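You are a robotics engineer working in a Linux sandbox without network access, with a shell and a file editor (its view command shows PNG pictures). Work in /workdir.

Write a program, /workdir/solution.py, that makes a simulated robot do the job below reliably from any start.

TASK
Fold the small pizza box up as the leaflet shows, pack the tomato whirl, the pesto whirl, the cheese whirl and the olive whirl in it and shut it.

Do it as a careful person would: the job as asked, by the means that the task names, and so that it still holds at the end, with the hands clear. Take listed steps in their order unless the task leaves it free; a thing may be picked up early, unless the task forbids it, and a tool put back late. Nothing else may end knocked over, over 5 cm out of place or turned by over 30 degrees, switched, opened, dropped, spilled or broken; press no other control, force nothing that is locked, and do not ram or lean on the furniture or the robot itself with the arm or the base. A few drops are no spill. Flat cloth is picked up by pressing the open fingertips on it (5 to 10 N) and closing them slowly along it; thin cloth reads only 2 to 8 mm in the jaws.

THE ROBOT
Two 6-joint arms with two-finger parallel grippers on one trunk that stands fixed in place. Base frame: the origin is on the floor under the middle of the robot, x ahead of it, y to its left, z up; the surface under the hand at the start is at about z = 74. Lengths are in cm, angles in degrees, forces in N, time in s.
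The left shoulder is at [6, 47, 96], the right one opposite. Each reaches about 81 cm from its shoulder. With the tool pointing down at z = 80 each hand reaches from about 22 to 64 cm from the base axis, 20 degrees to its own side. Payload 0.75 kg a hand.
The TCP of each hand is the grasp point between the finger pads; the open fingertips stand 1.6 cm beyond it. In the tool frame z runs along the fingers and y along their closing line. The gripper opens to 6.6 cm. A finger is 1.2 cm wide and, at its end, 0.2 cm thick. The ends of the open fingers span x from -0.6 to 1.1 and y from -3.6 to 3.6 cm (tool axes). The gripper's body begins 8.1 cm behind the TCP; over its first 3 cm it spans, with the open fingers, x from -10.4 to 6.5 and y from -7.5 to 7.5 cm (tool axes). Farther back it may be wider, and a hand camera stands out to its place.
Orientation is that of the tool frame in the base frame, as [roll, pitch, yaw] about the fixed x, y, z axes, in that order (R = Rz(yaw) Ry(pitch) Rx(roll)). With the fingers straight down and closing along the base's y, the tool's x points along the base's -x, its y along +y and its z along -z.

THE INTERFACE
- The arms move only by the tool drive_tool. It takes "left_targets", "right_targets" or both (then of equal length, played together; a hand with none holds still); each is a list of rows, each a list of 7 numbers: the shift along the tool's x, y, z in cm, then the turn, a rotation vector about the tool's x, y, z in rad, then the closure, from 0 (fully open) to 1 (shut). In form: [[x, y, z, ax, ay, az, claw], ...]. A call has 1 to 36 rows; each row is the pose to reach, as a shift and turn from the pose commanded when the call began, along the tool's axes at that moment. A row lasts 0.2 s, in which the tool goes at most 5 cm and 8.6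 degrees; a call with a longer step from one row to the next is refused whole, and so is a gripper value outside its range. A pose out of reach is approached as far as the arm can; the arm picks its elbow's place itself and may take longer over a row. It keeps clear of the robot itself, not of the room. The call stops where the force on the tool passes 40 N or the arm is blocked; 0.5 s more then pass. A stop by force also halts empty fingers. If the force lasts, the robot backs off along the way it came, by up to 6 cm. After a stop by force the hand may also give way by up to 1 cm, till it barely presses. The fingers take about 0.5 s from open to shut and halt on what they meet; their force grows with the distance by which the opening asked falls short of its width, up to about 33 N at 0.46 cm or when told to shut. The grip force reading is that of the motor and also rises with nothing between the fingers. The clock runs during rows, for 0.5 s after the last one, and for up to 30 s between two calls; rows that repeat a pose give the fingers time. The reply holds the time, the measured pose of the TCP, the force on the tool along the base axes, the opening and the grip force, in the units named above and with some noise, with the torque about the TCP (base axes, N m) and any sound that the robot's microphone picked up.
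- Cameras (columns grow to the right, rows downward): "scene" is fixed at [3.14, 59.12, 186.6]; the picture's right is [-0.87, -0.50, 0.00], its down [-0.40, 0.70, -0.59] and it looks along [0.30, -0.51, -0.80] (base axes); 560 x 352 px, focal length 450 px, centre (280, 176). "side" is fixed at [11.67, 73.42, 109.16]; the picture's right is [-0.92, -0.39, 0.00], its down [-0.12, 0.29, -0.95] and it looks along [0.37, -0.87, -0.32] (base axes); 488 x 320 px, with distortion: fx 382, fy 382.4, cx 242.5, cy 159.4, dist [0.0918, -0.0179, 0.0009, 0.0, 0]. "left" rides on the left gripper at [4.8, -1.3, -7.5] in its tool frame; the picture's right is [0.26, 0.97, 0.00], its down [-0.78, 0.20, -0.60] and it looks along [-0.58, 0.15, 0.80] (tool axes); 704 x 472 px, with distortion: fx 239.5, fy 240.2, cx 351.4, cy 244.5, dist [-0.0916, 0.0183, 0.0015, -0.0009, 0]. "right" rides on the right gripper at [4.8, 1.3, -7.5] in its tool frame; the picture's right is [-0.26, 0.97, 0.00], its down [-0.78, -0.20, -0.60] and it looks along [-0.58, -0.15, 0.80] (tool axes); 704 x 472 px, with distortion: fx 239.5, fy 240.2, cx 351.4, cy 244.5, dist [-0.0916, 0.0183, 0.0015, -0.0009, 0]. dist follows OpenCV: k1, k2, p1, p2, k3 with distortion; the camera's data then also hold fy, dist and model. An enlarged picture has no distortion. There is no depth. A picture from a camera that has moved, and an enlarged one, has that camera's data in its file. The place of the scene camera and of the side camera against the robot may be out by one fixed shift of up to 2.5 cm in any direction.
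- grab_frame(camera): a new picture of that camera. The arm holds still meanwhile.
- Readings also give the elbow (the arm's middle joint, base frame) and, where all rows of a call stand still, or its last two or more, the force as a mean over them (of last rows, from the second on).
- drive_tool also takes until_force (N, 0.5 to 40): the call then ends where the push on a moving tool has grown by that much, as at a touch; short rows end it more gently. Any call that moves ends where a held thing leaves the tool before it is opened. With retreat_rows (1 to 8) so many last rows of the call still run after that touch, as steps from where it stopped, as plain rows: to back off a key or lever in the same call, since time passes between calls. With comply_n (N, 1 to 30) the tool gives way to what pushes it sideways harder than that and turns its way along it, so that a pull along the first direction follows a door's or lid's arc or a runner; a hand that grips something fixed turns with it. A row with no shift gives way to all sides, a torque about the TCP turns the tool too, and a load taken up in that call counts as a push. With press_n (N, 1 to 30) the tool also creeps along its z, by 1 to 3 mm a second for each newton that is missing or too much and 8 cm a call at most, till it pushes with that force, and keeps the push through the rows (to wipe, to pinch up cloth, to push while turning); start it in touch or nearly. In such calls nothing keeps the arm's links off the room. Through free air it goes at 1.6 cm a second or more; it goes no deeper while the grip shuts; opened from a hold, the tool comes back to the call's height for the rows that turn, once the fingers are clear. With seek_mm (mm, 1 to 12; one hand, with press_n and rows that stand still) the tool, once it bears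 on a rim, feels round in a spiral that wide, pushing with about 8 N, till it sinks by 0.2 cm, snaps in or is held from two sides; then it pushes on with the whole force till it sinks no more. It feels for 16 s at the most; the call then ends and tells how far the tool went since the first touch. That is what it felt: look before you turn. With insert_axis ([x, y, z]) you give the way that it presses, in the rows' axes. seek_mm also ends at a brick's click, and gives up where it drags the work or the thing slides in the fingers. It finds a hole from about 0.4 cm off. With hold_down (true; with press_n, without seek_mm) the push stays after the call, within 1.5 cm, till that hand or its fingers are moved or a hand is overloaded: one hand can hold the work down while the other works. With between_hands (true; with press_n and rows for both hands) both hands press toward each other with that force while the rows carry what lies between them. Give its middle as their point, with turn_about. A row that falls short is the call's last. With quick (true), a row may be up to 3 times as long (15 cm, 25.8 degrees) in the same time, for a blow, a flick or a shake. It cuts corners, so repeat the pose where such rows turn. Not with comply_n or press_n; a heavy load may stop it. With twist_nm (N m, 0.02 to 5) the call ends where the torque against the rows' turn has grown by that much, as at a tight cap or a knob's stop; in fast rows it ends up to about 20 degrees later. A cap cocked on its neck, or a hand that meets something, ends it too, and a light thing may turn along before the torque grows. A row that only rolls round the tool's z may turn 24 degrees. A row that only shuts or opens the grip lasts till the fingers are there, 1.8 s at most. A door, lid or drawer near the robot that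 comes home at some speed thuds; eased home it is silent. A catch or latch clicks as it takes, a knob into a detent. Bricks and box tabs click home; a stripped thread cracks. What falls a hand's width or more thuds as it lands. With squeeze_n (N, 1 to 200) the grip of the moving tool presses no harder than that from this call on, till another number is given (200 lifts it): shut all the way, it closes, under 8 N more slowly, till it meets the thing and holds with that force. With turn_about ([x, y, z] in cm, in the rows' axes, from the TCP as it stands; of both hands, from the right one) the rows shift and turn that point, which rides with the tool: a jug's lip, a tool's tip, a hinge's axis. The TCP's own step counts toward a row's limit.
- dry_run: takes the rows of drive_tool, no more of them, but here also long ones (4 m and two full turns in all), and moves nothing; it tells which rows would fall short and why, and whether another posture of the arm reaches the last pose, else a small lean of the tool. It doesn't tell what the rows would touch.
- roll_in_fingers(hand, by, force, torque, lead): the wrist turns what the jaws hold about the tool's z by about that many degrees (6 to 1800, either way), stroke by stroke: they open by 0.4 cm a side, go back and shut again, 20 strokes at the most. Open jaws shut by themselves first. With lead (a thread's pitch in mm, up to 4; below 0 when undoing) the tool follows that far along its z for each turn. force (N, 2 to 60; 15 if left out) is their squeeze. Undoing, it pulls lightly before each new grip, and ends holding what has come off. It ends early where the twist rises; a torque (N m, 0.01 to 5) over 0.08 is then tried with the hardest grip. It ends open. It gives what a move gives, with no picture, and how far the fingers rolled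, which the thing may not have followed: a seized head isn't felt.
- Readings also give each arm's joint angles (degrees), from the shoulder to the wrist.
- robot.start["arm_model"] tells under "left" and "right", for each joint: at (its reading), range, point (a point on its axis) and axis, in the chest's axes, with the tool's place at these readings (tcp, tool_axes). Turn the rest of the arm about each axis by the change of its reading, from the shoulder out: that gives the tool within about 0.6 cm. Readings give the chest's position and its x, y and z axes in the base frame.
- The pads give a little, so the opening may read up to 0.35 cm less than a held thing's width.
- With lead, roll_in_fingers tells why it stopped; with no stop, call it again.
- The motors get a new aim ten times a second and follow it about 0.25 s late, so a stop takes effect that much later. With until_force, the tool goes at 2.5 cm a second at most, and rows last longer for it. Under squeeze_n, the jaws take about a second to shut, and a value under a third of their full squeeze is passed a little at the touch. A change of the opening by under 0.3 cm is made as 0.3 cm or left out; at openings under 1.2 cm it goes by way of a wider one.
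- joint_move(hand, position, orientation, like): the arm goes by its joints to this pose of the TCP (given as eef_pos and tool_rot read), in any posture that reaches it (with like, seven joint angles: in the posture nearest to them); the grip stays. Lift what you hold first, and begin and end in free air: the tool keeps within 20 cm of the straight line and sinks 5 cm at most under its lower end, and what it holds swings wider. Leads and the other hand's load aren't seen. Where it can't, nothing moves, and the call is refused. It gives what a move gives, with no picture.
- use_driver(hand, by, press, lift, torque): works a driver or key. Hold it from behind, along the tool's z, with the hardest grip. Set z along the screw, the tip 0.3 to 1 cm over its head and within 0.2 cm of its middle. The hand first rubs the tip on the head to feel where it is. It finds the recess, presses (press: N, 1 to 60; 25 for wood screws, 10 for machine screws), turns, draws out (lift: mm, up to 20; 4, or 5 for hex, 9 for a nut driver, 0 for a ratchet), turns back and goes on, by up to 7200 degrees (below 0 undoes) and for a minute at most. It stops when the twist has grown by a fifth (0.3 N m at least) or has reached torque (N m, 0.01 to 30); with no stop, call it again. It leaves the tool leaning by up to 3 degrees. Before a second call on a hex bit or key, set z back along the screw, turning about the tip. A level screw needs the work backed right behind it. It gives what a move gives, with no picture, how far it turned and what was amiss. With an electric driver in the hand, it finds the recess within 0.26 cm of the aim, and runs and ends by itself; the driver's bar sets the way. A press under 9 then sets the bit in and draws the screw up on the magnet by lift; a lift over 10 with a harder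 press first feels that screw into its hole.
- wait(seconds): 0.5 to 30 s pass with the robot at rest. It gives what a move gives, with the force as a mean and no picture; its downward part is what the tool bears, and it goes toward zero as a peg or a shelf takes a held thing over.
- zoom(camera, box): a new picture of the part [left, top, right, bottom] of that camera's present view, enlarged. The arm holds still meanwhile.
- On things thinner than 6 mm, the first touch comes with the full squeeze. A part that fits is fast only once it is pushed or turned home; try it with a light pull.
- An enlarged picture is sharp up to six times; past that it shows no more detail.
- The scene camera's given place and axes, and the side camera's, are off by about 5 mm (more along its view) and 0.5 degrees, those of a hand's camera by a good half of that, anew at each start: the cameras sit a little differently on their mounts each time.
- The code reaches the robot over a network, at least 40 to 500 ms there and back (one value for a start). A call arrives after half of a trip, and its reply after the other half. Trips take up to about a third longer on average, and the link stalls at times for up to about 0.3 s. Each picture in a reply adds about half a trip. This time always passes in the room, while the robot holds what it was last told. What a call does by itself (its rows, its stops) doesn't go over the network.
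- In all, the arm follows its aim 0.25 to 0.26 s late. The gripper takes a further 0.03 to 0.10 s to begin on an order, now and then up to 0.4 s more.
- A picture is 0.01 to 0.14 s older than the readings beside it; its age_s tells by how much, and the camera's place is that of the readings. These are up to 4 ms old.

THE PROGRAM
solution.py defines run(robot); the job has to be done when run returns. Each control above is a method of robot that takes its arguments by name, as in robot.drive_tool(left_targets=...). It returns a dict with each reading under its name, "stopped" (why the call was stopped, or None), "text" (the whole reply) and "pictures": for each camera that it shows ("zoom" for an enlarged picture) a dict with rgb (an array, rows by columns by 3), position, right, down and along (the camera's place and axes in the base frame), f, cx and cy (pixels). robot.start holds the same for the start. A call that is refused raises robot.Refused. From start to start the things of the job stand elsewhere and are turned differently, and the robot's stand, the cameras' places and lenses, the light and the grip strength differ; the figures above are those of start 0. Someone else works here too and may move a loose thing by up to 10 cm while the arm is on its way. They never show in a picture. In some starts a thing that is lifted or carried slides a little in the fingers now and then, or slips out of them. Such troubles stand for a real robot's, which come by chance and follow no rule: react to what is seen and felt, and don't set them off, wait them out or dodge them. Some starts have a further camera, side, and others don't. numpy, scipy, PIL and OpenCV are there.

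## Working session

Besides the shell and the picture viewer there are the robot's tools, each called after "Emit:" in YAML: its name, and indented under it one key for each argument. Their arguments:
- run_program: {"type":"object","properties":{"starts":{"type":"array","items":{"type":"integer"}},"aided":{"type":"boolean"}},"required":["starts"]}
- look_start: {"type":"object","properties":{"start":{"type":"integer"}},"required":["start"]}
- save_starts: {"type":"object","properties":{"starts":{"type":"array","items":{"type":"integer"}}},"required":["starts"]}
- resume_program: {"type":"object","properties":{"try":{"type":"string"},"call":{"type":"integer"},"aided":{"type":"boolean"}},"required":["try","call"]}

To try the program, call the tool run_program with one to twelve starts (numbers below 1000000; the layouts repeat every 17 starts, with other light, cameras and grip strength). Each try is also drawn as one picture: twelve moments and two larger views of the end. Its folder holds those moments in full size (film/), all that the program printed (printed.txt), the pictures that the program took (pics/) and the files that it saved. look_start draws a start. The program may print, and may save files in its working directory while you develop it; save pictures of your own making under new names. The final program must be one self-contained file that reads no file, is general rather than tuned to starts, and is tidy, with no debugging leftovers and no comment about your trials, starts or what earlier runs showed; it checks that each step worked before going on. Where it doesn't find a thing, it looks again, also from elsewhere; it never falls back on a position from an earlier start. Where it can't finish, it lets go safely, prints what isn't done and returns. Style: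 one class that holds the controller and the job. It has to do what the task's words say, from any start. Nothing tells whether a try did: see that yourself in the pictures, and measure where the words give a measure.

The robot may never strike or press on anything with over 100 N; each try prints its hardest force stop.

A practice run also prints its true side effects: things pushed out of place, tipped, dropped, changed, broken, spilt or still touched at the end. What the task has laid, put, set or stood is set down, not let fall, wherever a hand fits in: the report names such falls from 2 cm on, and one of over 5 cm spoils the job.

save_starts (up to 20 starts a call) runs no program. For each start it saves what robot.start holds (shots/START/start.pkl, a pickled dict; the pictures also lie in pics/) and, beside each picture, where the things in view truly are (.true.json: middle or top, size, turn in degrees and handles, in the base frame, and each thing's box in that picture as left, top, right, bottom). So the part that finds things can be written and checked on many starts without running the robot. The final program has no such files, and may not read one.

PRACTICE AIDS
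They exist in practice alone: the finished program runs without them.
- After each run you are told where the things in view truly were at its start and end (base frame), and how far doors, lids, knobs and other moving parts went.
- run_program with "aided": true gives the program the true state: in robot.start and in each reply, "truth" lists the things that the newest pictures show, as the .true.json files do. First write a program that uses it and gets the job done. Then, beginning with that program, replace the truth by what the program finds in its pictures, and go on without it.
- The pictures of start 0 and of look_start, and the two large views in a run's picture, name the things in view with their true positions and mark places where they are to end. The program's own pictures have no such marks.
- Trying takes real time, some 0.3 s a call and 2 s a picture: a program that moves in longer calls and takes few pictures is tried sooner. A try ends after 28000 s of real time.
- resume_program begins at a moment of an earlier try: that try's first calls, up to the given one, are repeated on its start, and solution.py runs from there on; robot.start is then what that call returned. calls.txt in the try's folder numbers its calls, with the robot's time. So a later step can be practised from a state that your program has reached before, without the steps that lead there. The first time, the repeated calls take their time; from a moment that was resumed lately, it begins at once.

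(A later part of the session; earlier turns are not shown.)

```bash
cd /workdir && cat p4_job.py
```

```text
    # ------------------------------------------------------------------ handling

    def facing(self, hand):
        """The tool's yaw at which the jaws close across the box and the camera faces its front or lid."""
        return self.yaw + (90 if hand == "left" else -90)

    def hover(self, hand, place, **options):
        """Bring the hand over a pose that depends on the box, look, and correct till it is there."""
        for _ in range(4):
            goal = place()
            if not self.settle(hand, goal.tip, goal.frame, goal.gap, within=0.6, **options):
                raise Stuck(f"the {hand} hand is blocked")
            if not self.look(hand):
                raise Stuck("the box isn't to be seen")
            if np.linalg.norm(place().tip - self.pose(hand)[0]) < 1.5:
                return

    def drag(self, hand, xy, yaw, at=(0, 0), force=10):
        for _ in range(4):
            self.hover(hand, lambda: self.goal(self.spot(*at, 8), self.pointing(self.facing(hand)), OPEN))
            shift, turn = np.r_[xy - self.state[PLACE][:2], 0], self.wrap(yaw - self.yaw)
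            if np.linalg.norm(shift) < 1.8 and abs(turn) < 6:
                return
            frame = self.pointing(self.facing(hand))
            self.settle(hand, self.spot(*at, 1.2), frame)
            start = self.spot(*at, CARD)
            self.move(hand, self.goal(start), self.goal(push=-force * UP), step=0.5)
            self.state[PLACE] += shift
            self.state[TURN.stop - 1] += turn
            self.move(hand, self.goal(self.spot(*at, CARD), self.pointing(self.facing(hand)), push=-force * UP), step=0.7, turn=3)
            self.note('drag', hand)
            self.move(hand, self.goal(), self.goal(self.spot(*at, 8)))
            self.disturb(0.5 + 0.2 * np.linalg.norm(shift), 3 + 0.3 * abs(turn))

    def note(self, *a):
        pass

    def jaws(self, job, inside, roll, width, height=CARD, press=0.0, gap=None, rest=0):
        """The hand astride a crease: one fingertip this far inside it, and rolled about that tip."""
        inward = -self.way(*self.outward[self.index[job.panel]])
        toward = np.degrees(np.arctan2(inward[1], inward[0]))
        across = -inward * np.cos(np.radians(roll)) + UP * np.sin(np.radians(roll))
        tip = self.spot(*job.at, height) + inside * inward + width / 2 * across
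        return self.goal(tip, self.pointing(toward + 90 * job.outer, -roll, toward), width if gap is None else gap,
                         -press * UP, -job.outer * width / 2 * (roll > -4), rest)

    def span(self, job, inside, angle, roll):
        """The opening at which the outer finger touches the panel."""
        angle, roll, radius = np.radians(angle), np.radians(roll), np.linspace(0, job.width, 60)
        x = -radius * np.cos(angle) - CARD / 2 * np.sin(angle) - inside
        z = radius * np.sin(angle) - CARD / 2 * (1 + np.cos(angle))
        across, up = z * np.sin(roll) - x * np.cos(roll), x * np.sin(roll) + z * np.cos(roll)
        return across[up >= 0].max() if (up >= 0).any() else across[-1]

    def prise(self, job, most, press=14):
        """Raise a flat or low panel: pinch its edge against a fingertip on its neighbour and roll the hand."""
        hand, angle = job.hand, np.radians(self.angle(*job.creases))
        edge, rise = job.width * np.cos(angle), max(job.width * np.sin(angle) - CARD / 2, 0)
        inside, flat = OPEN - edge, rise < 0.8
        if flat:
            above = self.jaws(job, inside - 0.6, -7, OPEN, 1.8)
            inside, roll = inside + 0.6, 3
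            landing = [self.jaws(job, inside - 1.2, -7, OPEN, 0.8, 3, rest=1), self.jaws(job, inside, -7, OPEN, 0.8, 2, rest=1),
                       self.jaws(job, inside, -4.5, OPEN, 0.5, press)]
            pinch = [self.jaws(job, inside, tilt, OPEN, max(CARD, -0.115 * tilt), press, gap)
                     for tilt, gap in zip(np.linspace(-4.5, roll, 12), np.linspace(OPEN, OPEN - 1.3, 12))]
        else:
            above, roll = self.jaws(job, inside - 0.5, 0, OPEN, 1.6), 0
            landing = [self.jaws(job, inside - 0.5, 0, OPEN, 0.6), self.jaws(job, inside, 0, OPEN, 0.6),
                       self.jaws(job, inside, 0, OPEN, press=1, rest=1), self.jaws(job, inside, 0, OPEN, press=press)]
            pinch = [self.jaws(job, inside, 0, OPEN, press=press, gap=OPEN - 2, rest=3)]
        self.settle(hand, above.tip, above.frame)
        held = self.move(hand, *landing, step=0.4, turn=2)
        self.note('down', hand, job)
        held = held and self.move(hand, *pinch, hold=2, squeeze_n=8)
        self.note('shut', hand, job)
        width, reached = self.opening(hand), 0
        inside, reach = inside - (OPEN - width) / 2, width - edge
        held = held and (width > OPEN - 1.2 or not flat)
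        self.arms[hand].gap = width - 0.5
        for rolls in np.linspace(roll, most, 7)[1:].reshape(3, 2) if held else ():
            goals = []
            for roll in rolls:
                along = min(rise + reach * np.sin(np.radians(roll)), job.width)
                width = np.sqrt(job.width ** 2 - along ** 2) + reach * np.cos(np.radians(roll))
                goals.append(self.jaws(job, inside, roll, width, press=press, gap=width - 0.5))
            reached = roll + np.degrees(np.arcsin(along / job.width))
            held = self.move(hand, *goals, turn=3, carrying=True)
            self.note('roll', hand, job)
            if not held or (flat and self.opening(hand) < width - 0.45):
                break
        self.let_go(job, inside, roll)
        return reached

    def let_go(self, job, inside, roll):
        """Open the jaws about the inner fingertip, so that the panel springs back freely, and lift the hand."""
        self.arms[job.hand].gap = self.opening(job.hand)
        for press in (10, 2, 0):
            if self.move(job.hand, self.jaws(job, inside, 0.6 * roll, OPEN, press=press),
                         self.jaws(job, inside, 0.3 * roll, OPEN, press=0.4 * press), self.jaws(job, inside, 0.1 * roll, OPEN, 0.8),
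                         self.jaws(job, inside, 0, OPEN, 7), step=1.5, turn=4, squeeze_n=200):
                return
        raise Stuck(f"the {job.hand} hand is caught")

    def bend(self, job, target, most=40, press=(12, 18)):
        """Fold a steep panel over: one fingertip holds its neighbour down while the other closes on it."""
        hand, angle = job.hand, self.angle(*job.creases)
        inside = min(OPEN - job.width * np.cos(np.radians(angle)) - 0.6, job.width + 0.3)
        above = self.jaws(job, inside, 0, OPEN, 1.5)
        self.settle(hand, above.tip, above.frame)
        self.move(hand, self.jaws(job, inside, 0, OPEN, press=1, rest=2), self.jaws(job, inside, 0, OPEN, press=press[0]), step=0.5)
        self.note('down', hand, job)
        goals = []
        for bent in np.linspace(angle, target, 16):
            roll = np.clip(0.8 * (bent - max(angle, 65)), 0, most)
            goals.append(self.jaws(job, inside, roll, self.span(job, inside, bent, roll), press=np.interp(bent, (80, 130), press)))
        for k in range(0, 16, 4):
            done = self.move(hand, *goals[k:k + 4], turn=4, squeeze_n=200)
            self.note('bend', hand, job)
            if not done:
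                break
        self.let_go(job, inside, roll)

    def fold(self, job, rest, target, **k):
        """Crease a panel that lies beside a flat one, in stages, till it stays at about this angle."""
        for _ in range(12):
            self.hover(job.hand, lambda: self.jaws(job, 1.5, 0, OPEN, 9))
            angle = self.angle(*job.creases)
            if angle >= rest:
                return
            if job.home and np.linalg.norm(self.state[PLACE][:2] - job.home) > 3:
                self.drag("left", job.home, 180)
                continue
            if angle < 50:
                reached = self.prise(job, 41 if angle < 12 else 32 if angle < 22 else 46)
            else:
                reached = min(target, 135 if angle < 58 else 180)
                self.bend(job, reached, **k)
            for crease in job.creases:
                self.expect(crease, (max(0.6 * reached - 8 * len(job.creases), angle) + angle) / 2 / len(job.creases), 15)
            self.disturb()
        raise Stuck(f"the {job.panel} doesn't stay up")

    def pin(self, hand, at, yaw, lean=0, toward=0, press=12):
        """Hold the blank down with the open fingertips."""
        def frame():
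            return self.pointing(self.yaw + yaw, lean, self.yaw + toward)
        self.hover(hand, lambda: self.goal(self.spot(*at, 10), frame(), OPEN))
        self.settle(hand, self.spot(*at, 1.5), frame())
        self.move(hand, self.goal(self.spot(*at, CARD), push=-UP, rest=2), self.goal(push=-press * UP), step=0.5)
        self.note('pin', hand)

    def fork(self, side, end, flip, angle, gap, lift=0.0):
        """The jaws round an ear from above, with the ear at this angle."""
        sign, name = SIDES[side], f"{side} {'back' if end > 0 else 'front'} ear"
        point, turn = self.placed(name, (sign * (10.6 + lift), end * 12.6), {name: angle})
        along, across = -sign * turn[:, 0], flip * turn[:, 2]
        return self.goal(point, np.c_[np.cross(across, along), across, along], gap)

    def fold_ear(self, hand, side, end, target=146):
        name = f"{side} {'back' if end > 0 else 'front'} ear"
        flip = min((1, -1), key=lambda flip: self.strain(hand, [self.fork(side, end, flip, angle, 0) for angle in (0, 50, 100, 150)]))
        self.hover(hand, lambda: self.fork(side, end, flip, self.angle(name), OPEN, 8))
        first = self.angle(name)
        goal = self.fork(side, end, flip, first, 3, 4)
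        self.settle(hand, goal.tip, goal.frame, goal.gap)
        self.move(hand, self.fork(side, end, flip, first, 3), self.fork(side, end, flip, first, 0.6), step=1, hold=3)
        self.note('fork', hand)
        goals = [self.fork(side, end, flip, angle, 0.6) for angle in np.linspace(first, target, 18)]
        for k in range(0, 18, 3):
            self.move(hand, *goals[k:k + 3], hold=1)
            self.note('ear', hand)
        rest = 0.6 * (target - 12)
        self.move(hand, *[self.fork(side, end, flip, angle, 0.6) for angle in np.linspace(target, rest, 8)],
                  self.fork(side, end, flip, rest, 2.5), self.goal(rest=2), self.fork(side, end, flip, rest, 2.5, 8))
        self.expect(name, rest, 20)
        self.disturb(0.3, 1, 3)

    def round_corner(self, side, angle, flip, height=3.2):
        """One fingertip outside the side wall and the other behind its back ear, with the ear at this angle."""
        sign, sine, cosine = SIDES[side], np.sin(np.radians(angle)), np.cos(np.radians(angle))
        room = np.interp(angle, (60, 80, 105, 170), (1.1, 1.0, 0.25, 0.15))
        anvil = self.spot(sign * (8.15 + room), np.interp(angle, (60, 150), (6.6, 4.2)), height)
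        pusher = self.spot(sign * (8.15 - 4.1 * sine + room * cosine), 8.33 + 4.1 * cosine + room * sine, height)
        across = flip * self.unit(pusher - anvil)
        return self.goal((anvil + pusher) / 2, np.c_[np.cross(UP, across), across, -UP], min(np.linalg.norm(pusher - anvil), OPEN))

    def pinch_ear(self, hand, side):
        """Squeeze a back ear flat against its side wall, so that it stays square."""
        name = f"{side} back ear"
        flip = min((1, -1), key=lambda flip: self.strain(hand, [self.round_corner(side, angle, flip) for angle in (65, 170)]))
        self.hover(hand, lambda: self.round_corner(side, 62, flip, 12))
        first = max(self.angle(name) - 15, 55)
        goal = self.round_corner(side, first, flip, 6.5)
        self.settle(hand, goal.tip, goal.frame, goal.gap)
        self.move(hand, self.round_corner(side, first, flip), step=1)
        self.note('down', hand)
        goals = [self.round_corner(side, angle, flip) for angle in np.linspace(first, 178, 16)]
        for k in range(0, 16, 4):
            self.move(hand, *goals[k:k + 4], hold=1)
            self.note('pinch', hand)
        self.move(hand, *goals[::-2], self.round_corner(side, first, flip), self.round_corner(side, first, flip, 12))
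        self.note('free', hand)
        self.expect(name, 92, 8)
        self.disturb(2, 4)

    def lift(self, hand, height=10):
        tip, frame = self.pose(hand)
        self.move(hand, self.goal(), self.goal(tip + height * UP))

    def outer_tip(self, job, inside, height, roll, width=OPEN, push=(0, 0), rest=0):
        """The hand astride a crease, placed by its outer fingertip, which pushes inward and down."""
        goal = self.jaws(job, inside + width * np.cos(np.radians(roll)), roll, width,
                         height - width * np.sin(np.radians(roll)), rest=rest)
        goal.finger = job.outer * width / 2
        goal.push = -push[0] * self.way(*self.outward[self.index[job.panel]]) - push[1] * UP
        return goal

    def strip_edge(self):
        """How far inside the front crease and how high the free edge of the inner wall is."""
        edge = (self.placed("inner", (0, -19.5))[0] - self.spot(0, -8.65)) @ self.rot(UP, self.yaw)
        return edge[1], edge[2]

    def curl_front(self, job):
        """Lift the flat strip's edge off the table with a fingertip that bears hard on it."""
        hand = job.hand
        above = self.outer_tip(job, -11.7, 1.2, -6)
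        self.settle(hand, above.tip, above.frame)
        goals = [self.outer_tip(job, -11.7, 0, -6, push=(0, 3), rest=1), self.outer_tip(job, -10.85, 0, -6, push=(14, 2), rest=1)]
        for angle in np.radians(np.linspace(5, 50, 8)):
            slant = max(angle - 0.25, 0)
            goals.append(self.outer_tip(job, -5.5 - 5.35 * np.cos(angle), 5.35 * np.sin(angle), -6,
                                        push=(15 * np.cos(slant), 15 * np.sin(slant))))
        for k in range(0,10,2):
            self.move(hand, *goals[k:k+2], step=0.4)
            self.note('curl', hand)
        self.move(hand, self.outer_tip(job, -11.7, 3.5, -6), self.outer_tip(job, -11.7, 8, -6))
        for name in ("top", "inner"):
            self.expect(name, 7, 8)
        self.disturb()

    def raise_front(self, job):
        """Take the strip's raised edge up on the outer finger's pad."""
        hand, (inside, height) = job.hand, self.strip_edge()
        low = max(height - 1.5, 0.1)
        above = self.outer_tip(job, inside - 1, height + 1, -10)
        self.settle(hand, above.tip, above.frame)
        path = [(inside - 1, low), (inside + 0.9, low), (-9.3, 2), (-8.2, 4), (-6.5, 5.6), (-4.5, 6.8), (-2.5, 7.6), (-0.5, 7.8), (1, 7.5)]
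        for point in path:
            self.move(hand, self.outer_tip(job, *point, -10), step=0.6)
            self.note('up', hand)
        self.snap('top',self.spot(0,-10,5),9)
        self.move(hand, self.outer_tip(job, -4, 9, -10), self.outer_tip(job, -8, 10, -10), self.outer_tip(job, -9, 14, -10))
        for name, angle in (("front", 35), ("top", 15), ("inner", 15)):
            self.expect(name, angle, 15)
        self.disturb()

    def astride(self, job, inner, outer, push=(0, 0), rest=0):
        """The hand with its two fingertips at these places, each given as (inside the crease, height)."""
        inward, up = np.subtract(inner, outer)
        goal = self.outer_tip(job, *outer, -np.degrees(np.arctan2(up, inward)), np.hypot(inward, up), push, rest)
        goal.finger = 0
        return goal

    def roll_front(self, job):
        """Push the inner wall over with one finger, prop the front wall with the other, and pinch them together."""
        hand = job.hand
        above = self.astride(job, (-8.5, 9), (-11.7, 5.8))
        self.settle(hand, above.tip, above.frame, above.gap)
        path = [((-8, 4.7), (-11.2, 1.5), 0), ((-5.2, 5.3), (-7, 1.2), 0), ((-3.7, 6.3), (-5.3, 2), 0), ((-1.1, 7.5), (-3.1, 3), 0),
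                ((1.2, 9.3), (-1.3, 3.7), 0), ((1.8, 8.8), (-0.9, 3.7), 0), ((2.5, 7.4), (-0.9, 3.6), 4), ((2.8, 6.3), (-0.9, 3.5), 8), 
                ((2.8, 5.2), (-0.9, 3.4), 10), ((2.8, 6), (-0.9, 3.4), 5), ((3, 5.4), (-0.7, 3.4), 8), ((3.2, 6), (-0.4, 3.4), 5), 
                ((3.4, 5.3), (-0.2, 3.4), 8), ((3.4, 4.3), (-0.2, 3.2), 10), ((2.9, 3.2), (-0.2, 2.8), 8), 
                ((2.2, 2.3), (-0.2, 2.2), 5), ((1.5, 1.8), (-0.2, 1.8), 3), ((1.1, 1.6), (-0.15, 1.6), 3)]
        for k, (inner, outer, press) in enumerate(path):
            ok = self.move(hand, self.astride(job, inner, outer, (0, press)), step=0.6, turn=3)
            self.note('over', hand)
            if k in (): self.snap(f'o{k:02d}', self.spot(0, -8, 4), 8)
            if not ok:
                return

    def on_strip(self, reach, front, top, inner):
        """A place on the outside of the inner wall, as (inside the front crease, height), at these angles."""
        point, turn = self.placed("inner", (0, -14.5 - reach), {"front": front, "top": top, "inner": inner})
        return ((point - CARD / 2 * turn[:, 2] - self.spot(0, -8.65)) @ self.rot(UP, self.yaw))[1:]

    def crease_top(self, job):
        """Bend the strip at its upper crease, pushing toward the lower one so that this stays as it is."""
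        hand, first = job.hand, np.array([self.angle(name) for name in ("front", "top", "inner")])
        start = self.on_strip(2, *first)
        above = self.outer_tip(job, start[0] - 1.5, start[1] + 3, -25)
        self.settle(hand, above.tip, above.frame)
        self.move(hand, self.outer_tip(job, start[0] - 1, start[1], -25))
        for part in np.linspace(0, 1, 7):
            point = self.on_strip(2, *(first + part * ([12, 97, 27] - first)))
            self.move(hand, self.outer_tip(job, *point, -25, push=min(1, 2 * part) * 10 * self.unit(point * [-1, 1])), step=0.4)
            self.note('top', hand)
        self.move(hand, self.outer_tip(job, start[0] - 1, start[1], -25), self.outer_tip(job, start[0] - 1.5, start[1] + 4, -25))
        self.note('free', hand)

    def hold_front(self, gap, height=2.5):
        """The left hand's jaws round the finished front wall."""
        return self.goal(self.spot(0, -8.28, height), self.pointing(self.yaw), gap)

    def shift(self, xy, yaw):
        """Slide the box to another place by its front wall."""
        self.hover("left", lambda: self.hold_front(OPEN, 12))
        goal = self.hold_front(3.5, 6.5)
        self.settle("left", goal.tip, goal.frame, goal.gap)
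        self.move("left", self.hold_front(3.5), self.hold_front(0.6), hold=3)
        self.note('hold', 'left')
        start, turn, goals = self.state[PLACE].copy(), self.wrap(yaw - self.yaw), []
        for _ in range(6):
            self.state[PLACE] += np.r_[xy - start[:2], 0] / 6
            self.state[TURN.stop - 1] += turn / 6
            goals.append(self.hold_front(0.6))
        self.move("left", *goals, step=1, turn=3, hold=2)
        self.note('moved', 'left')
        self.move("left", self.hold_front(3.5), self.goal(rest=2), self.hold_front(OPEN, 12))
        self.disturb(0.5, 3)

    def by_wing(self, back, lid, gap, above=0.0):
        """The right hand's jaws on the outer corner of the right wing, with the lid this far up."""
        point = self.placed("right wing", (10.6, 26.3), {"back": back, "lid": lid, "right wing": 90})[0]
        return self.goal(point + above * UP, self.pointing(self.yaw + 90 * self.wing_turn), gap)

    def raise_back(self, most):
        self.wing_turn = -1
        self.hover("right", lambda: self.by_wing(0, 0, OPEN, 8))
        goal = self.by_wing(0, 0, 3.5, 3)
        self.settle("right", goal.tip, goal.frame, goal.gap)
        self.move("right", self.by_wing(0, 0, 3.5), self.by_wing(0, 0, 0), hold=4, squeeze_n=10)
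        self.note('wing', 'right')
        for back in np.linspace(0, most, 7)[1:]:
            self.move("right", self.by_wing(back - most / 12, 0, 0), self.by_wing(back, 0, 0), step=1.5)
            self.note('back', 'right')
        rest = 0.6 * (most - 12)
        self.move("right", *[self.by_wing(back, 0, 0) for back in np.linspace(most, rest, 5)], self.by_wing(rest, 0, 3),
                  self.goal(rest=2), self.by_wing(rest, 0, 3, 6), squeeze_n=200)
        self.note('free', 'right')
        self.expect("back", rest, 10)
        self.expect("lid", 2, 5)

    def behind(self, y, z, lean, width=None, push=(0, 0), rest=0):
        """The right hand's open jaws behind the lid, one above the other, placed by the upper fingertip."""
        job = SimpleNamespace(panel="back", at=(0, 8.65), outer=self.rear)
        width = np.clip(z - 4, 1.5, OPEN) if width is None else width
        goal = self.jaws(job, 8.65 - y, -lean, width, z, rest=rest)
        goal.finger, goal.push = -job.outer * width / 2, self.way(0, *push)
        return goal

    def on_lid(self, reach, back, lid, clear=0.0):
        """A place on the outside of the lid, as y and z in the box frame, at these angles."""
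        point, turn = self.placed("lid", (0, 13.75 + reach), {"back": back, "lid": lid})
        return ((point - (CARD / 2 + clear) * turn[:, 2] - self.spot(0, 0)) @ self.rot(UP, self.yaw))[1:]

    def stand_lid(self):
        """Push the sloping lid up by its far edge till the back wall is upright."""
        self.rear = min((1, -1), key=lambda o: (setattr(self, 'rear', o), self.strain('right', [self.behind(y, z, 50) for y, z in ((27, 9), (8, 19), (3, 7))]))[1])
        print('rear', self.rear)
        first, lid = self.angle("back"), self.angle("lid")
        def under(back, clear=0.0):
            slant = np.radians(max(60, back + lid))
            return self.behind(*(self.on_lid(16.3, back, lid, clear) - 2.5 * np.array([np.cos(slant), np.sin(slant)])), 55)
        edge = self.on_lid(16.3, first, lid)
        goal = self.behind(edge[0] + 3, edge[1] + 4, 55)
        self.settle("right", goal.tip, goal.frame, goal.gap)
        self.move("right", self.behind(edge[0] + 2, edge[1] - 2, 55), under(first, 1))
        for back in np.linspace(first, 98, 6)[1:]:
            self.move("right", under(back - 6), under(back), step=1.5)
            self.note('back', 'right')
        return under

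    def over_hinge(self, lid, reach=5.5, back_off=0.0):
        """The right hand with one fingertip on the lid and the other against the back wall."""
        y, z = self.on_lid(reach, 90, lid)
        run, drop = 8.8 + back_off - y, z - 4.0
        return self.behind(y, z, np.degrees(np.arctan2(drop, run)), min(np.hypot(run, drop), OPEN))

    def before(self, y, z, lean=48):
        """The left hand's open fingertips side by side in front of the box, placed by their upper corners."""
        frame = self.pointing(self.yaw - 90, lean, self.yaw + 90)
        return self.goal(self.spot(0, y, z) - 0.55 * frame[:, 0], frame, OPEN)

    def shut(self):
        self.hover("left", lambda: self.before(-14, 11))
        goal = self.before(-10.5, 4.3)
        self.settle("left", goal.tip, goal.frame)
        self.move("left", self.before(-8.8, 4.3), step=0.7)
        self.stand_lid()
        for reach, lid, lean in ((11, 14, 52), (9, 20, 49), (8, 28, 46), (7, 36, 44), (6.5, 46, 42), (6, 56, 38)):
            self.move("right", self.behind(*self.on_lid(reach, 90, lid), lean), step=1)
            self.note('lid', 'right')
        self.move("right", self.over_hinge(63, back_off=0.6), self.over_hinge(68), step=1)
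        self.note('lid', 'right')
        self.expect("back", 90, 2)
        self.expect("lid", 68, 6)
        self.disturb(0.5, 2)
        self.move("left", self.before(-13, 4.3), self.before(-15, 12))
        self.look("left")
```

```bash
cd /workdir && ls runs | tail -30 | tr '\n' ' '; for n in 050 051 053 054 059 062; do echo "=== $n"; cat runs/${n}_start7/solution.py; done; cat lg lg2 mont.py
```

```text
034_start7 035_start7 036_start7 037_start7 038_start7 039_start7 040_start7 041_start7 042_start7 043_start7 044_start7 045_start7 046_start7 047_start7 048_start7 049_start7 050_start7 051_start7 052_start7 053_start7 054_start7 055_start7 056_start7 057_start7 058_start7 059_start7 060_start7 061_start7 062_start7 063_start7 === 050
import sys
sys.path.insert(0,'/workdir')
from dev import *
@guard
def run(robot):
    d=Dev(robot,'042_start7/raised.pkl')
    job=SimpleNamespace(hand='left',panel='front',at=(0,-8.65),outer=1)
    for n,a in (('front',26),('top',30),('inner',13)): d.expect(n,a,3)
    d.crease_top(job)
    d.save('top')
    d.roll_front(job)
    d.move('left',d.goal(gap=0.5),hold=3); d.note('pinch','left')
    d.save('pinch')
    d.move('left', d.astride(job, (2, 1.5), (-1, 1.5), rest=2), d.astride(job, (2, 10), (-1, 10)))
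    d.note('free','left')
    d.save('front')
=== 051
import sys
sys.path.insert(0,'/workdir')
from dev import *
@guard
def run(robot):
    d=Dev(robot,'050_start7/top.pkl')
    job=SimpleNamespace(hand='left',panel='front',at=(0,-8.65),outer=1)
    d.roll_front(job)
    d.move('left',d.goal(gap=0.5),hold=3); d.note('pinch','left')
    d.save('pinch')
    d.move('left', d.astride(job, (2, 1.5), (-1, 1.5), rest=2), d.astride(job, (2, 10), (-1, 10)))
    d.note('free','left')
    d.save('front')
=== 053
import sys
sys.path.insert(0,'/workdir')
from dev import *
@guard
def run(robot):
    d=Dev(robot,'051_start7/pinch.pkl')
    job=SimpleNamespace(hand='left',panel='front',at=(0,-8.65),outer=1)
    d.state[PLACE]+=d.way(0,1.1)
    for inner,outer,press in [((2.2,3.6),(-0.2,3.4),0),((2.9,2.6),(-0.2,2.6),3),((2.9,1),(-0.9,1.7),3)]:
        d.move('left',d.astride(job,inner,outer,(0,press)),step=0.6,hold=2); d.note('in','left')
    for u,roll in zip(np.linspace(2.6,0.7,8),np.linspace(11,-1,8)):
        r=np.radians(roll); z=1.0+(2.6-u)*0.1
        w=(u+0.15)*np.cos(r)+(5.25-z)*np.sin(max(r,0))
        d.move('left',d.jaws(job,u,roll,w,z,gap=w-0.3),hold=2); d.note('in','left')
    d.move('left',d.goal(gap=0.3),hold=3); d.note('pinch','left')
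    d.save('pinch')
    d.move('left', d.astride(job, (2, 1.5), (-1, 1.5), rest=2), d.astride(job, (2, 10), (-1, 10)))
    d.note('free','left')
    d.save('front')
=== 054
import sys
sys.path.insert(0,'/workdir')
from dev import *
@guard
def run(robot):
    d=Dev(robot,'053_start7/front.pkl')
    for n,a in (('front',90),('top',80),('inner',100),('left side',89),('right side',89),('left front ear',90),('right front ear',90)): d.expect(n,a,1)
    d.disturb()
    d.hover('left',lambda:d.goal(d.spot(0,-8.1,12),d.pointing(d.facing('left')),OPEN))
    d.settle('left',d.spot(0,-8.1,6.5))
    d.move('left',d.goal(d.spot(0,-8.1,5.6)),step=0.4); d.note('on','left')
    for f in (5,10,15,20,25,30):
        d.move('left',d.goal(d.spot(0,-8.1,5.4),push=-f*UP),hold=2); d.note('push','left')
    d.lift('left',7); d.note('free','left')
    d.look('left')
    d.save('seated')
=== 059
import sys
sys.path.insert(0,'/workdir')
from dev import *
def job_for(d,panel,at):
    job=SimpleNamespace(hand='right',panel=panel,creases=[panel],at=at,outer=1,width=4.3,home=None)
    job.outer=min((1,-1),key=lambda o:(setattr(job,'outer',o),d.strain('right',[d.jaws(job,2,r,OPEN) for r in (0,20,46)]))[1])
    print('outer',job.outer); return job
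@guard
def run(robot):
    d=Dev(robot,'058_start7/pinched.pkl')
    d.disturb(2,4)
    d.shift((38,14),180)
    d.settle('left',np.array([38,32,92.]),d.pointing(0),OPEN)
    d.save('shifted')
    for side,k in SIDES.items():
        d.fold(job_for(d,side+' wing',(7.7*k,24)),84,166,most=30)
    d.save('wings')
    d.fold(job_for(d,'flap',(0,30.05)),60,135,most=30)
    d.save('flap')
    d.settle('right',np.array([32,-16,90.]))
    d.shift((37,9),180)
    d.pin('left',(0,2),90,30,90)
    d.save('pin')
    d.raise_back(65)
    d.look('right')
    d.save('back')
=== 062
import sys
sys.path.insert(0,'/workdir')
from dev import *
@guard
def run(robot):
    d=Dev(robot,'060_start7/stood.pkl')
    d.shut()
    d.snap('a',d.spot(0,-3,6),12)
    d.save('ajar')
    y,z=d.on_lid(16.3,90,d.angle('lid'))
    print(y,z)
    goal=d.before(y-5,z-1.8)
    d.settle('left',goal.tip,goal.frame)
    for p in ((y-2,z-2),(y-1.2,z-2.5),(-7.3,z-3)):
        d.move('left',d.before(*p),step=.7); d.note('flap','left')
    d.snap('b',d.spot(0,-3,6),12)
    for lid in (74,78,82):
        d.move('right',d.over_hinge(lid),step=.5); d.note('lid','right')
    d.snap('c',d.spot(0,-3,6),12)
    d.move('left',d.before(-11,z-1)); d.note('away','left')
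    for lid in (86,90,94):
        d.move('right',d.over_hinge(lid),step=.5); d.note('lid','right')
    d.snap('d',d.spot(0,-3,6),12)
    d.save('down')
    d.lift('right'); d.note('free','right')
    d.robot.wait(seconds=5); d.note('free','right')
    d.snap('e',d.spot(0,-3,6),12)
#!/bin/sh
# show the log of the latest (or n-th last) run
d=$(ls -d /workdir/runs/*/ | tail -${1:-1} | head -1); echo $d; cut -c1-${2:-200} $d/log.txt
#!/bin/sh
./lg ${1:-1} 240 | sed 's/rs=89 //; s/ls=89 //; s/fr=\(89\|90\) *//; s/to=9[01] *//; s/in=\(8[89]\|90\) *//; s/[lr]fe=90 *//g; s/  */ /g; s/\[ /[/g'
import sys,cv2,glob,numpy as np
d=sorted(glob.glob('/workdir/runs/*'))[-1] if sys.argv[1]=='-' else glob.glob('/workdir/runs/'+sys.argv[1]+'*')[0]
fs=[f for p in sys.argv[4:] for f in sorted(glob.glob(d+'/'+p))]
n=int(sys.argv[2]);w=int(sys.argv[3]);h=int(w*.65);ims=[]
for f in fs:
    im=cv2.resize(cv2.imread(f),(w,h),interpolation=cv2.INTER_AREA); cv2.putText(im,f.split('/')[-1][:-4],(4,14),0,.5,(0,255,255),1); ims.append(im)
ims+=[ims[0]*0]*(-len(ims)%n)
cv2.imwrite('/workdir/pics/m.png',np.vstack([np.hstack(ims[i:i+n]) for i in range(0,len(ims),n)])); print(d,len(fs))
```

```bash
cd /workdir && for n in 050 051 053 054; do echo "=== $n"; cut -c1-170 runs/${n}_start7/log.txt; done
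```

```text
=== 050
   237 top l at [ -0.11 -11.57   6.14] err [-0.12 -0.05 -0.07] w 6.6/6.6 gf 0 F [-10   6   4] | 38.7,15.5,186  rs=72 rfe=77 fr=27 ls=72 to=32 lfe=78 in=13
   238 top l at [  0.03 -11.09   6.1 ] err [ 0.03  0.05 -0.11] w 6.6/6.6 gf 0 F [-9  6  5] | 38.7,15.5,186  rs=72 rfe=77 fr=30 ls=72 to=34 lfe=78 in=14
   239 top l at [  0.02 -10.58   5.86] err [ 0.02  0.15 -0.25] w 6.6/6.6 gf 0 F [-12   8   5] | 38.7,15.5,186  rs=72 rfe=77 fr=34 ls=72 to=36 lfe=78 in=14
   240 top l at [  0.13 -10.17   5.61] err [ 0.13  0.13 -0.32] w 6.6/6.6 gf 0 F [-10  10   7] | 38.7,15.5,186  rs=72 rfe=77 fr=39 ls=72 to=37 lfe=78 in=14
   241 top l at [ 0.22 -9.95  5.36] err [ 0.22 -0.08 -0.28] w 6.6/6.6 gf 0 F [-16  17  14] | 38.7,15.5,186  rs=72 rfe=77 fr=40 ls=72 to=39 lfe=78 in=13
   242 top l at [ 0.14 -9.95  5.11] err [ 0.14 -0.5  -0.16] w 6.6/6.6 gf 0 F [-17  22  19] | 38.7,15.4,186  rs=72 rfe=77 fr=36 ls=72 to=59 lfe=78 in=13
   243 top l at [ 0.08 -9.89  4.44] err [ 0.08 -0.82 -0.37] w 6.6/6.6 gf 0 F [-16  24  18] | 38.8,15.4,186  rs=73 rfe=78 fr=28 ls=72 to=103 lfe=78 in=6
   244 free l at [ -0.05 -13.04  10.3 ] err [-0.05 -0.02  0.1 ] w 6.59/6.6 gf 0 F [-2  0 -9] | 38.8,15.4,186  rs=73 rfe=77 fr=27 ls=72 to=52 lfe=78 in=10
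SAVED top at call 244
   247 over l at [ -0.04 -18.24   2.99] err [-0.04  0.01 -0.11] w 4.52/4.5 gf 0 F [-9  2  7] | 38.8,15.4,186  rs=73 rfe=77 fr=27 ls=72 to=52 lfe=78 in=10
   248 over l at [  0.02 -15.86   3.04] err [ 0.02  0.09 -0.16] w 4.52/4.5 gf 0 F [-9  1  6] | 38.8,15.4,186  rs=73 rfe=77 fr=27 ls=72 to=52 lfe=78 in=10
   249 over l at [ -0.03 -13.68   4.37] err [-0.03 -0.13 -0.13] w 4.2/4.3 gf 0 F [-9  1  6] | 38.8,15.4,186  rs=73 rfe=77 fr=33 ls=72 to=62 lfe=78 in=13
   250 over l at [ -0.05 -10.82   5.1 ] err [-0.05 -0.07 -0.15] w 4.25/4.2 gf 1 F [-7  3  6] | 38.8,15.4,186  rs=73 rfe=77 fr=51 ls=72 to=67 lfe=78 in=14
   251 over l at [-0.03 -9.44  5.19] err [-0.03 -0.24 -0.21] w 3.72/3.7 gf 1 F [-9  5  8] | 38.8,15.4,186  rs=72 rfe=83 fr=72 ls=72 to=53 lfe=83 in=13
   252 over l at [-0.23 -8.45  6.28] err [-0.23 -0.15 -0.22] w 6.17/6.1 gf 1 F [  6   3 -10] | 38.8,15.4,186  rs=72 rfe=88 fr=79 ls=72 to=48 lfe=88 in=13
   253 over l at [-0.06 -8.12  5.67] err [-0.06 -0.27 -0.36] w 5.84/5.9 gf 1 F [-4  5 -7] | 38.8,15.4,186  rs=72 rfe=87 fr=76 ls=73 to=54 lfe=87 in=14
   254 over l at [-0.13 -7.81  5.29] err [-0.13 -0.21 -0.16] w 5.61/5.5 gf 1 F [-3  2 -2] | 38.8,15.4,186  rs=74 rfe=95 fr=77 ls=75 to=61 lfe=95 in=18
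   255 over l at [-0.12 -7.45  5.06] err [-0.12  0.05  0.22] w 5.16/5.0 gf 4 F [-4  1  3] | 38.8,15.4,186  rs=77 rfe=104 fr=81 ls=77 to=63 lfe=104 in=22
   256 over l at [-0.02 -7.47  3.82] err [-0.02  0.05 -0.38] w 4.67/4.5 gf 2 F [-4  2 11] | 38.8,15.4,186  rs=92 rfe=110 fr=80 ls=92 to=84 lfe=109 in=25
   257 over l at [-0.03 -7.34  4.04] err [-0.03  0.36  0.19] w 4.29/3.7 gf 12 F [-4  1 20] | 38.8,15.4,186  rs=92 rfe=108 fr=80 ls=92 to=79 lfe=107 in=31
   258 over l at [ 0.01 -7.14  3.91] err [0.01 0.61 0.76] w 3.76/3.0 gf 15 F [-12   3  25] | 38.8,15.4,186  rs=92 rfe=106 fr=86 ls=92 to=38 lfe=106 in=81
   259 over l at [-0.04 -6.94  3.79] err [-0.04  0.91  1.39] w 3.45/2.4 gf 20 F [-14   6  30] | 38.8,15.4,186  rs=92 rfe=106 fr=91 ls=92 to=23 lfe=106 in=100
   !! 260 ['stopped in row 3 (left hand): the force on the tool passed its limit at 40 N (the readings are from after the ']
   260 over l at [-0.1  -6.97  3.66] err [0. 0. 0.] w 3.54/1.7 gf 2 F [ 6 -3  1] | 38.8,15.4,186  rs=85 rfe=93 fr=90 ls=85 to=48 lfe=93 in=79
   261 pinch l at [-0.21 -7.03  3.7 ] err [-0.1  -0.06  0.03] w 1.59/0.5 gf 13 F [ 2 -1 -1] | 39.0,14.4,186  rs=86 rfe=90 fr=89 ls=86 to=52 lfe=90 in=106
SAVED pinch at call 261
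   262 free l at [-0.03 -8.28 10.08] err [-0.03 -0.13  0.08] w 2.89/3.0 gf 0 F [-2  1 -8] | 38.7,16.3,186  rs=78 rfe=78 fr=52 ls=79 to=44 lfe=79 in=59
SAVED front at call 262
=== 051
   247 over l at [ -0.03 -18.28   2.96] err [-0.03 -0.03 -0.14] w 4.52/4.5 gf 0 F [-9  1  6] | 38.8,15.4,186  rs=73 rfe=77 fr=27 ls=72 to=52 lfe=78 in=10
   248 over l at [ -0.04 -14.85   3.17] err [-0.04 -0.1  -0.08] w 4.52/4.5 gf 0 F [-8 -2  7] | 38.8,15.4,186  rs=73 rfe=77 fr=27 ls=72 to=52 lfe=78 in=10
   249 over l at [ -0.08 -13.31   4.01] err [-0.08 -0.16 -0.14] w 4.52/4.6 gf 0 F [-5  2  6] | 38.8,15.4,186  rs=73 rfe=77 fr=33 ls=72 to=61 lfe=78 in=13
   250 over l at [ -0.01 -10.92   5.11] err [-0.01 -0.17 -0.14] w 4.85/4.9 gf 0 F [  8   3 -10] | 38.8,15.4,186  rs=73 rfe=77 fr=47 ls=72 to=66 lfe=78 in=15
   251 over l at [-0.01 -9.07  6.22] err [-0.01 -0.37 -0.28] w 6.21/6.1 gf 1 F [ -4   6 -10] | 38.8,15.4,186  rs=72 rfe=82 fr=70 ls=72 to=53 lfe=82 in=13
   252 over l at [ 0.01 -8.54  6.09] err [ 0.01 -0.34 -0.16] w 5.77/5.8 gf 1 F [-5  6 -9] | 38.8,15.4,186  rs=72 rfe=86 fr=77 ls=72 to=50 lfe=85 in=13
   253 over l at [-0.09 -8.12  5.38] err [-0.09 -0.27 -0.12] w 5.23/5.1 gf 1 F [-3  2 -5] | 38.8,15.4,186  rs=74 rfe=92 fr=76 ls=74 to=59 lfe=91 in=16
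   254 over l at [-0.11 -7.61  5.11] err [-0.11  0.09  0.21] w 4.86/4.6 gf 3 F [1 0 3] | 38.8,15.4,186  rs=77 rfe=102 fr=81 ls=77 to=63 lfe=102 in=20
   255 over l at [-0.19 -7.25  4.98] err [-0.19  0.45  0.68] w 4.49/4.1 gf 9 F [-4  0 11] | 38.8,15.4,186  rs=81 rfe=110 fr=84 ls=81 to=64 lfe=110 in=25
   256 over l at [-0.12 -7.84  4.94] err [-0.12 -0.14  0.24] w 4.67/4.5 gf 4 F [ 2 -1  6] | 38.8,15.4,186  rs=81 rfe=97 fr=77 ls=82 to=70 lfe=95 in=21
   257 over l at [-0.16 -7.41  4.6 ] err [-0.16  0.09  0.2 ] w 4.38/4.2 gf 4 F [-3  1  5] | 38.8,15.4,186  rs=85 rfe=105 fr=83 ls=85 to=72 lfe=103 in=24
   258 over l at [-0.08 -7.6   4.43] err [-0.09 -0.35 -0.27] w 4.31/4.4 gf 3 F [5 0 8] | 38.8,15.4,186  rs=85 rfe=104 fr=82 ls=85 to=74 lfe=102 in=21
   259 over l at [-0.04 -7.15  4.01] err [-0.04 -0.1  -0.34] w 4.18/4.1 gf 5 F [-2  2  2] | 38.8,15.4,186  rs=90 rfe=110 fr=88 ls=90 to=80 lfe=107 in=21
   260 over l at [-0.1  -7.11  4.1 ] err [-0.1  -0.06  0.35] w 3.9/3.8 gf 2 F [-14  10  22] | 38.8,15.4,186  rs=92 rfe=110 fr=89 ls=91 to=80 lfe=107 in=25
   !! 261 ['stopped in row 5 (left hand): the force on the tool passed its limit at 40 N (the readings are from after the ']
   261 over l at [-0.17 -6.94  4.15] err [0. 0. 0.] w 3.94/3.1 gf 3 F [ 6 -5 -1] | 38.8,15.4,186  rs=91 rfe=100 fr=88 ls=88 to=79 lfe=92 in=31
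   262 pinch l at [-0.22 -7.03  4.06] err [-0.05 -0.1  -0.1 ] w 1.33/0.5 gf 18 F [ 9 -6  1] | 38.9,14.3,185  rs=90 rfe=90 fr=90 ls=90 to=98 lfe=90 in=60
SAVED pinch at call 262
   263 free l at [-0.06 -8.02 10.37] err [-0.06  0.13  0.37] w 3.07/3.0 gf 0 F [ 3 -3 -6] | 38.5,16.6,186  rs=78 rfe=78 fr=51 ls=79 to=54 lfe=79 in=30
SAVED front at call 263
=== 053
   263 in l at [-0.13 -7.7   3.87] err [-0.13 -0.05  0.37] w 2.4/2.4 gf 2 F [-10   9   6] | 38.8,14.3,185  rs=89 fr=89 ls=89 to=90 in=43
   264 in l at [ 0.01 -7.45  2.72] err [ 0.01 -0.15  0.12] w 3.01/3.1 gf 3 F [-5  6  5] | 38.8,14.3,186  rs=89 fr=88 ls=89 to=89 in=54
   265 in l at [ 0.1  -7.66  1.36] err [ 0.1  -0.01  0.01] w 3.9/3.9 gf 2 F [-5  4  4] | 38.8,14.7,186  rs=89 fr=88 ls=89 to=87 in=62
   266 in l at [ 0.09 -7.77  1.47] err [0.09 0.   0.13] w 3.18/3.2 gf 3 F [-6  5 -4] | 38.9,14.4,186  rs=90 fr=89 ls=90 to=94 in=63
   267 in l at [-0.04 -7.84  1.66] err [-0.04  0.03  0.38] w 2.87/2.8 gf 1 F [ 10 -10   0] | 38.9,14.5,186  rs=89 fr=90 ls=89 to=89 in=67
   268 in l at [-0.03 -7.89  1.65] err [-0.03  0.06  0.42] w 2.29/2.4 gf 10 F [10 -9 -4] | 39.0,14.5,186  rs=89 fr=90 ls=89 to=88 in=74
   269 in l at [-0.05 -7.93  1.66] err [-0.05  0.1   0.46] w 2.16/2.1 gf 6 F [ 8 -8  0] | 39.0,14.4,186  rs=89 fr=89 ls=89 to=88 in=76
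   270 in l at [-0.08 -7.97  1.71] err [-0.08  0.15  0.53] w 1.79/1.7 gf 7 F [10 -8  0] | 39.0,14.3,186  rs=88 fr=89 ls=88 to=79 in=88
   271 in l at [-0.15 -8.03  1.72] err [-0.15  0.16  0.55] w 1.41/1.3 gf 7 F [ 4 -3  0] | 39.0,14.2,186  rs=88 fr=89 ls=88 to=72 in=100
   272 in l at [-0.08 -8.14  1.6 ] err [-0.08  0.12  0.43] w 0.89/0.9 gf 8 F [ 9 -7  0] | 39.0,14.1,186  rs=88 fr=90 ls=88 to=73 in=107
   273 in l at [-0.11 -8.2   1.6 ] err [-0.11  0.17  0.42] w 0.87/0.5 gf 13 F [ 11 -10   0] | 39.0,14.1,186  rs=88 fr=90 ls=88 to=73 in=107
   274 pinch l at [-0.02 -8.29  1.63] err [-0.02  0.09  0.45] w 0.84/0.3 gf 22 F [12 -9  0] | 39.0,14.2,186  rs=88 fr=90 ls=88 to=73 in=107
SAVED pinch at call 274
   275 free l at [ 0.1  -8.25 10.23] err [ 0.1  -0.1   0.23] w 3.04/3.0 gf 0 F [-2  2 -9] | 38.9,14.4,186  rs=88 fr=90 ls=88 to=75 in=104
SAVED front at call 275
=== 054
 277 look l ok 25/76 s1 box 39.1,14.2,186 err(0.2,-0.2,0) to=80/75
   280 on l at [ 0.   -8.2   5.58] err [ 0.   -0.1  -0.02] w 6.6/6.6 gf 0 F [ 4 -2  5] | 38.9,14.4,186  rs=88 fr=90 ls=88 to=75 in=104
   !! 281 ['heard: click, click']
   281 push l at [ 0.   -8.14  5.5 ] err [ 0.   -0.04  0.1 ] w 6.6/6.6 gf 0 F [ 4 -1 15] | 38.9,14.4,186  rs=89 fr=90 ls=89 to=81 in=98
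   282 push l at [-0.03 -8.17  5.5 ] err [-0.03 -0.07  0.1 ] w 6.6/6.6 gf 0 F [ 0  1 18] | 38.9,14.4,186  rs=89 fr=90 ls=89 to=82 in=97
   283 push l at [ 0.02 -8.21  5.39] err [ 0.02 -0.11 -0.01] w 6.6/6.6 gf 0 F [ 1  0 21] | 38.9,14.4,186  rs=89 fr=90 ls=89 to=86 in=93
   284 push l at [ 0.03 -8.14  5.39] err [ 0.03 -0.04 -0.01] w 6.6/6.6 gf 0 F [ 4 -2 28] | 38.9,14.4,186  rs=89 fr=90 ls=89 to=89 in=90
   285 push l at [ 0.   -8.12  5.39] err [ 0.   -0.02 -0.01] w 6.6/6.6 gf 0 F [ 4 -2 31] | 38.9,14.4,186  rs=89 fr=90 ls=89 to=90 in=89
   !! 286 ['stopped in row 3 (left hand): the force on the tool passed its limit at 40 N (the readings are from after the ']
   286 push l at [ 0.   -8.12  5.39] err [0. 0. 0.] w 6.59/6.6 gf 0 F [-3  2  3] | 38.9,14.4,186  rs=89 fr=90 ls=89 to=91 in=88
   287 free l at [-0.09 -8.07 12.52] err [-0.09  0.05  0.13] w 6.6/6.6 gf 0 F [-2  1 -8] | 38.9,14.4,186  rs=89 fr=89 ls=89 to=91 in=88
 288 look l ok 26/75 s0 box 39.1,14.2,186 err(0.2,-0.2,0) to=80/91 in=100/88
SAVED seated at call 288
```

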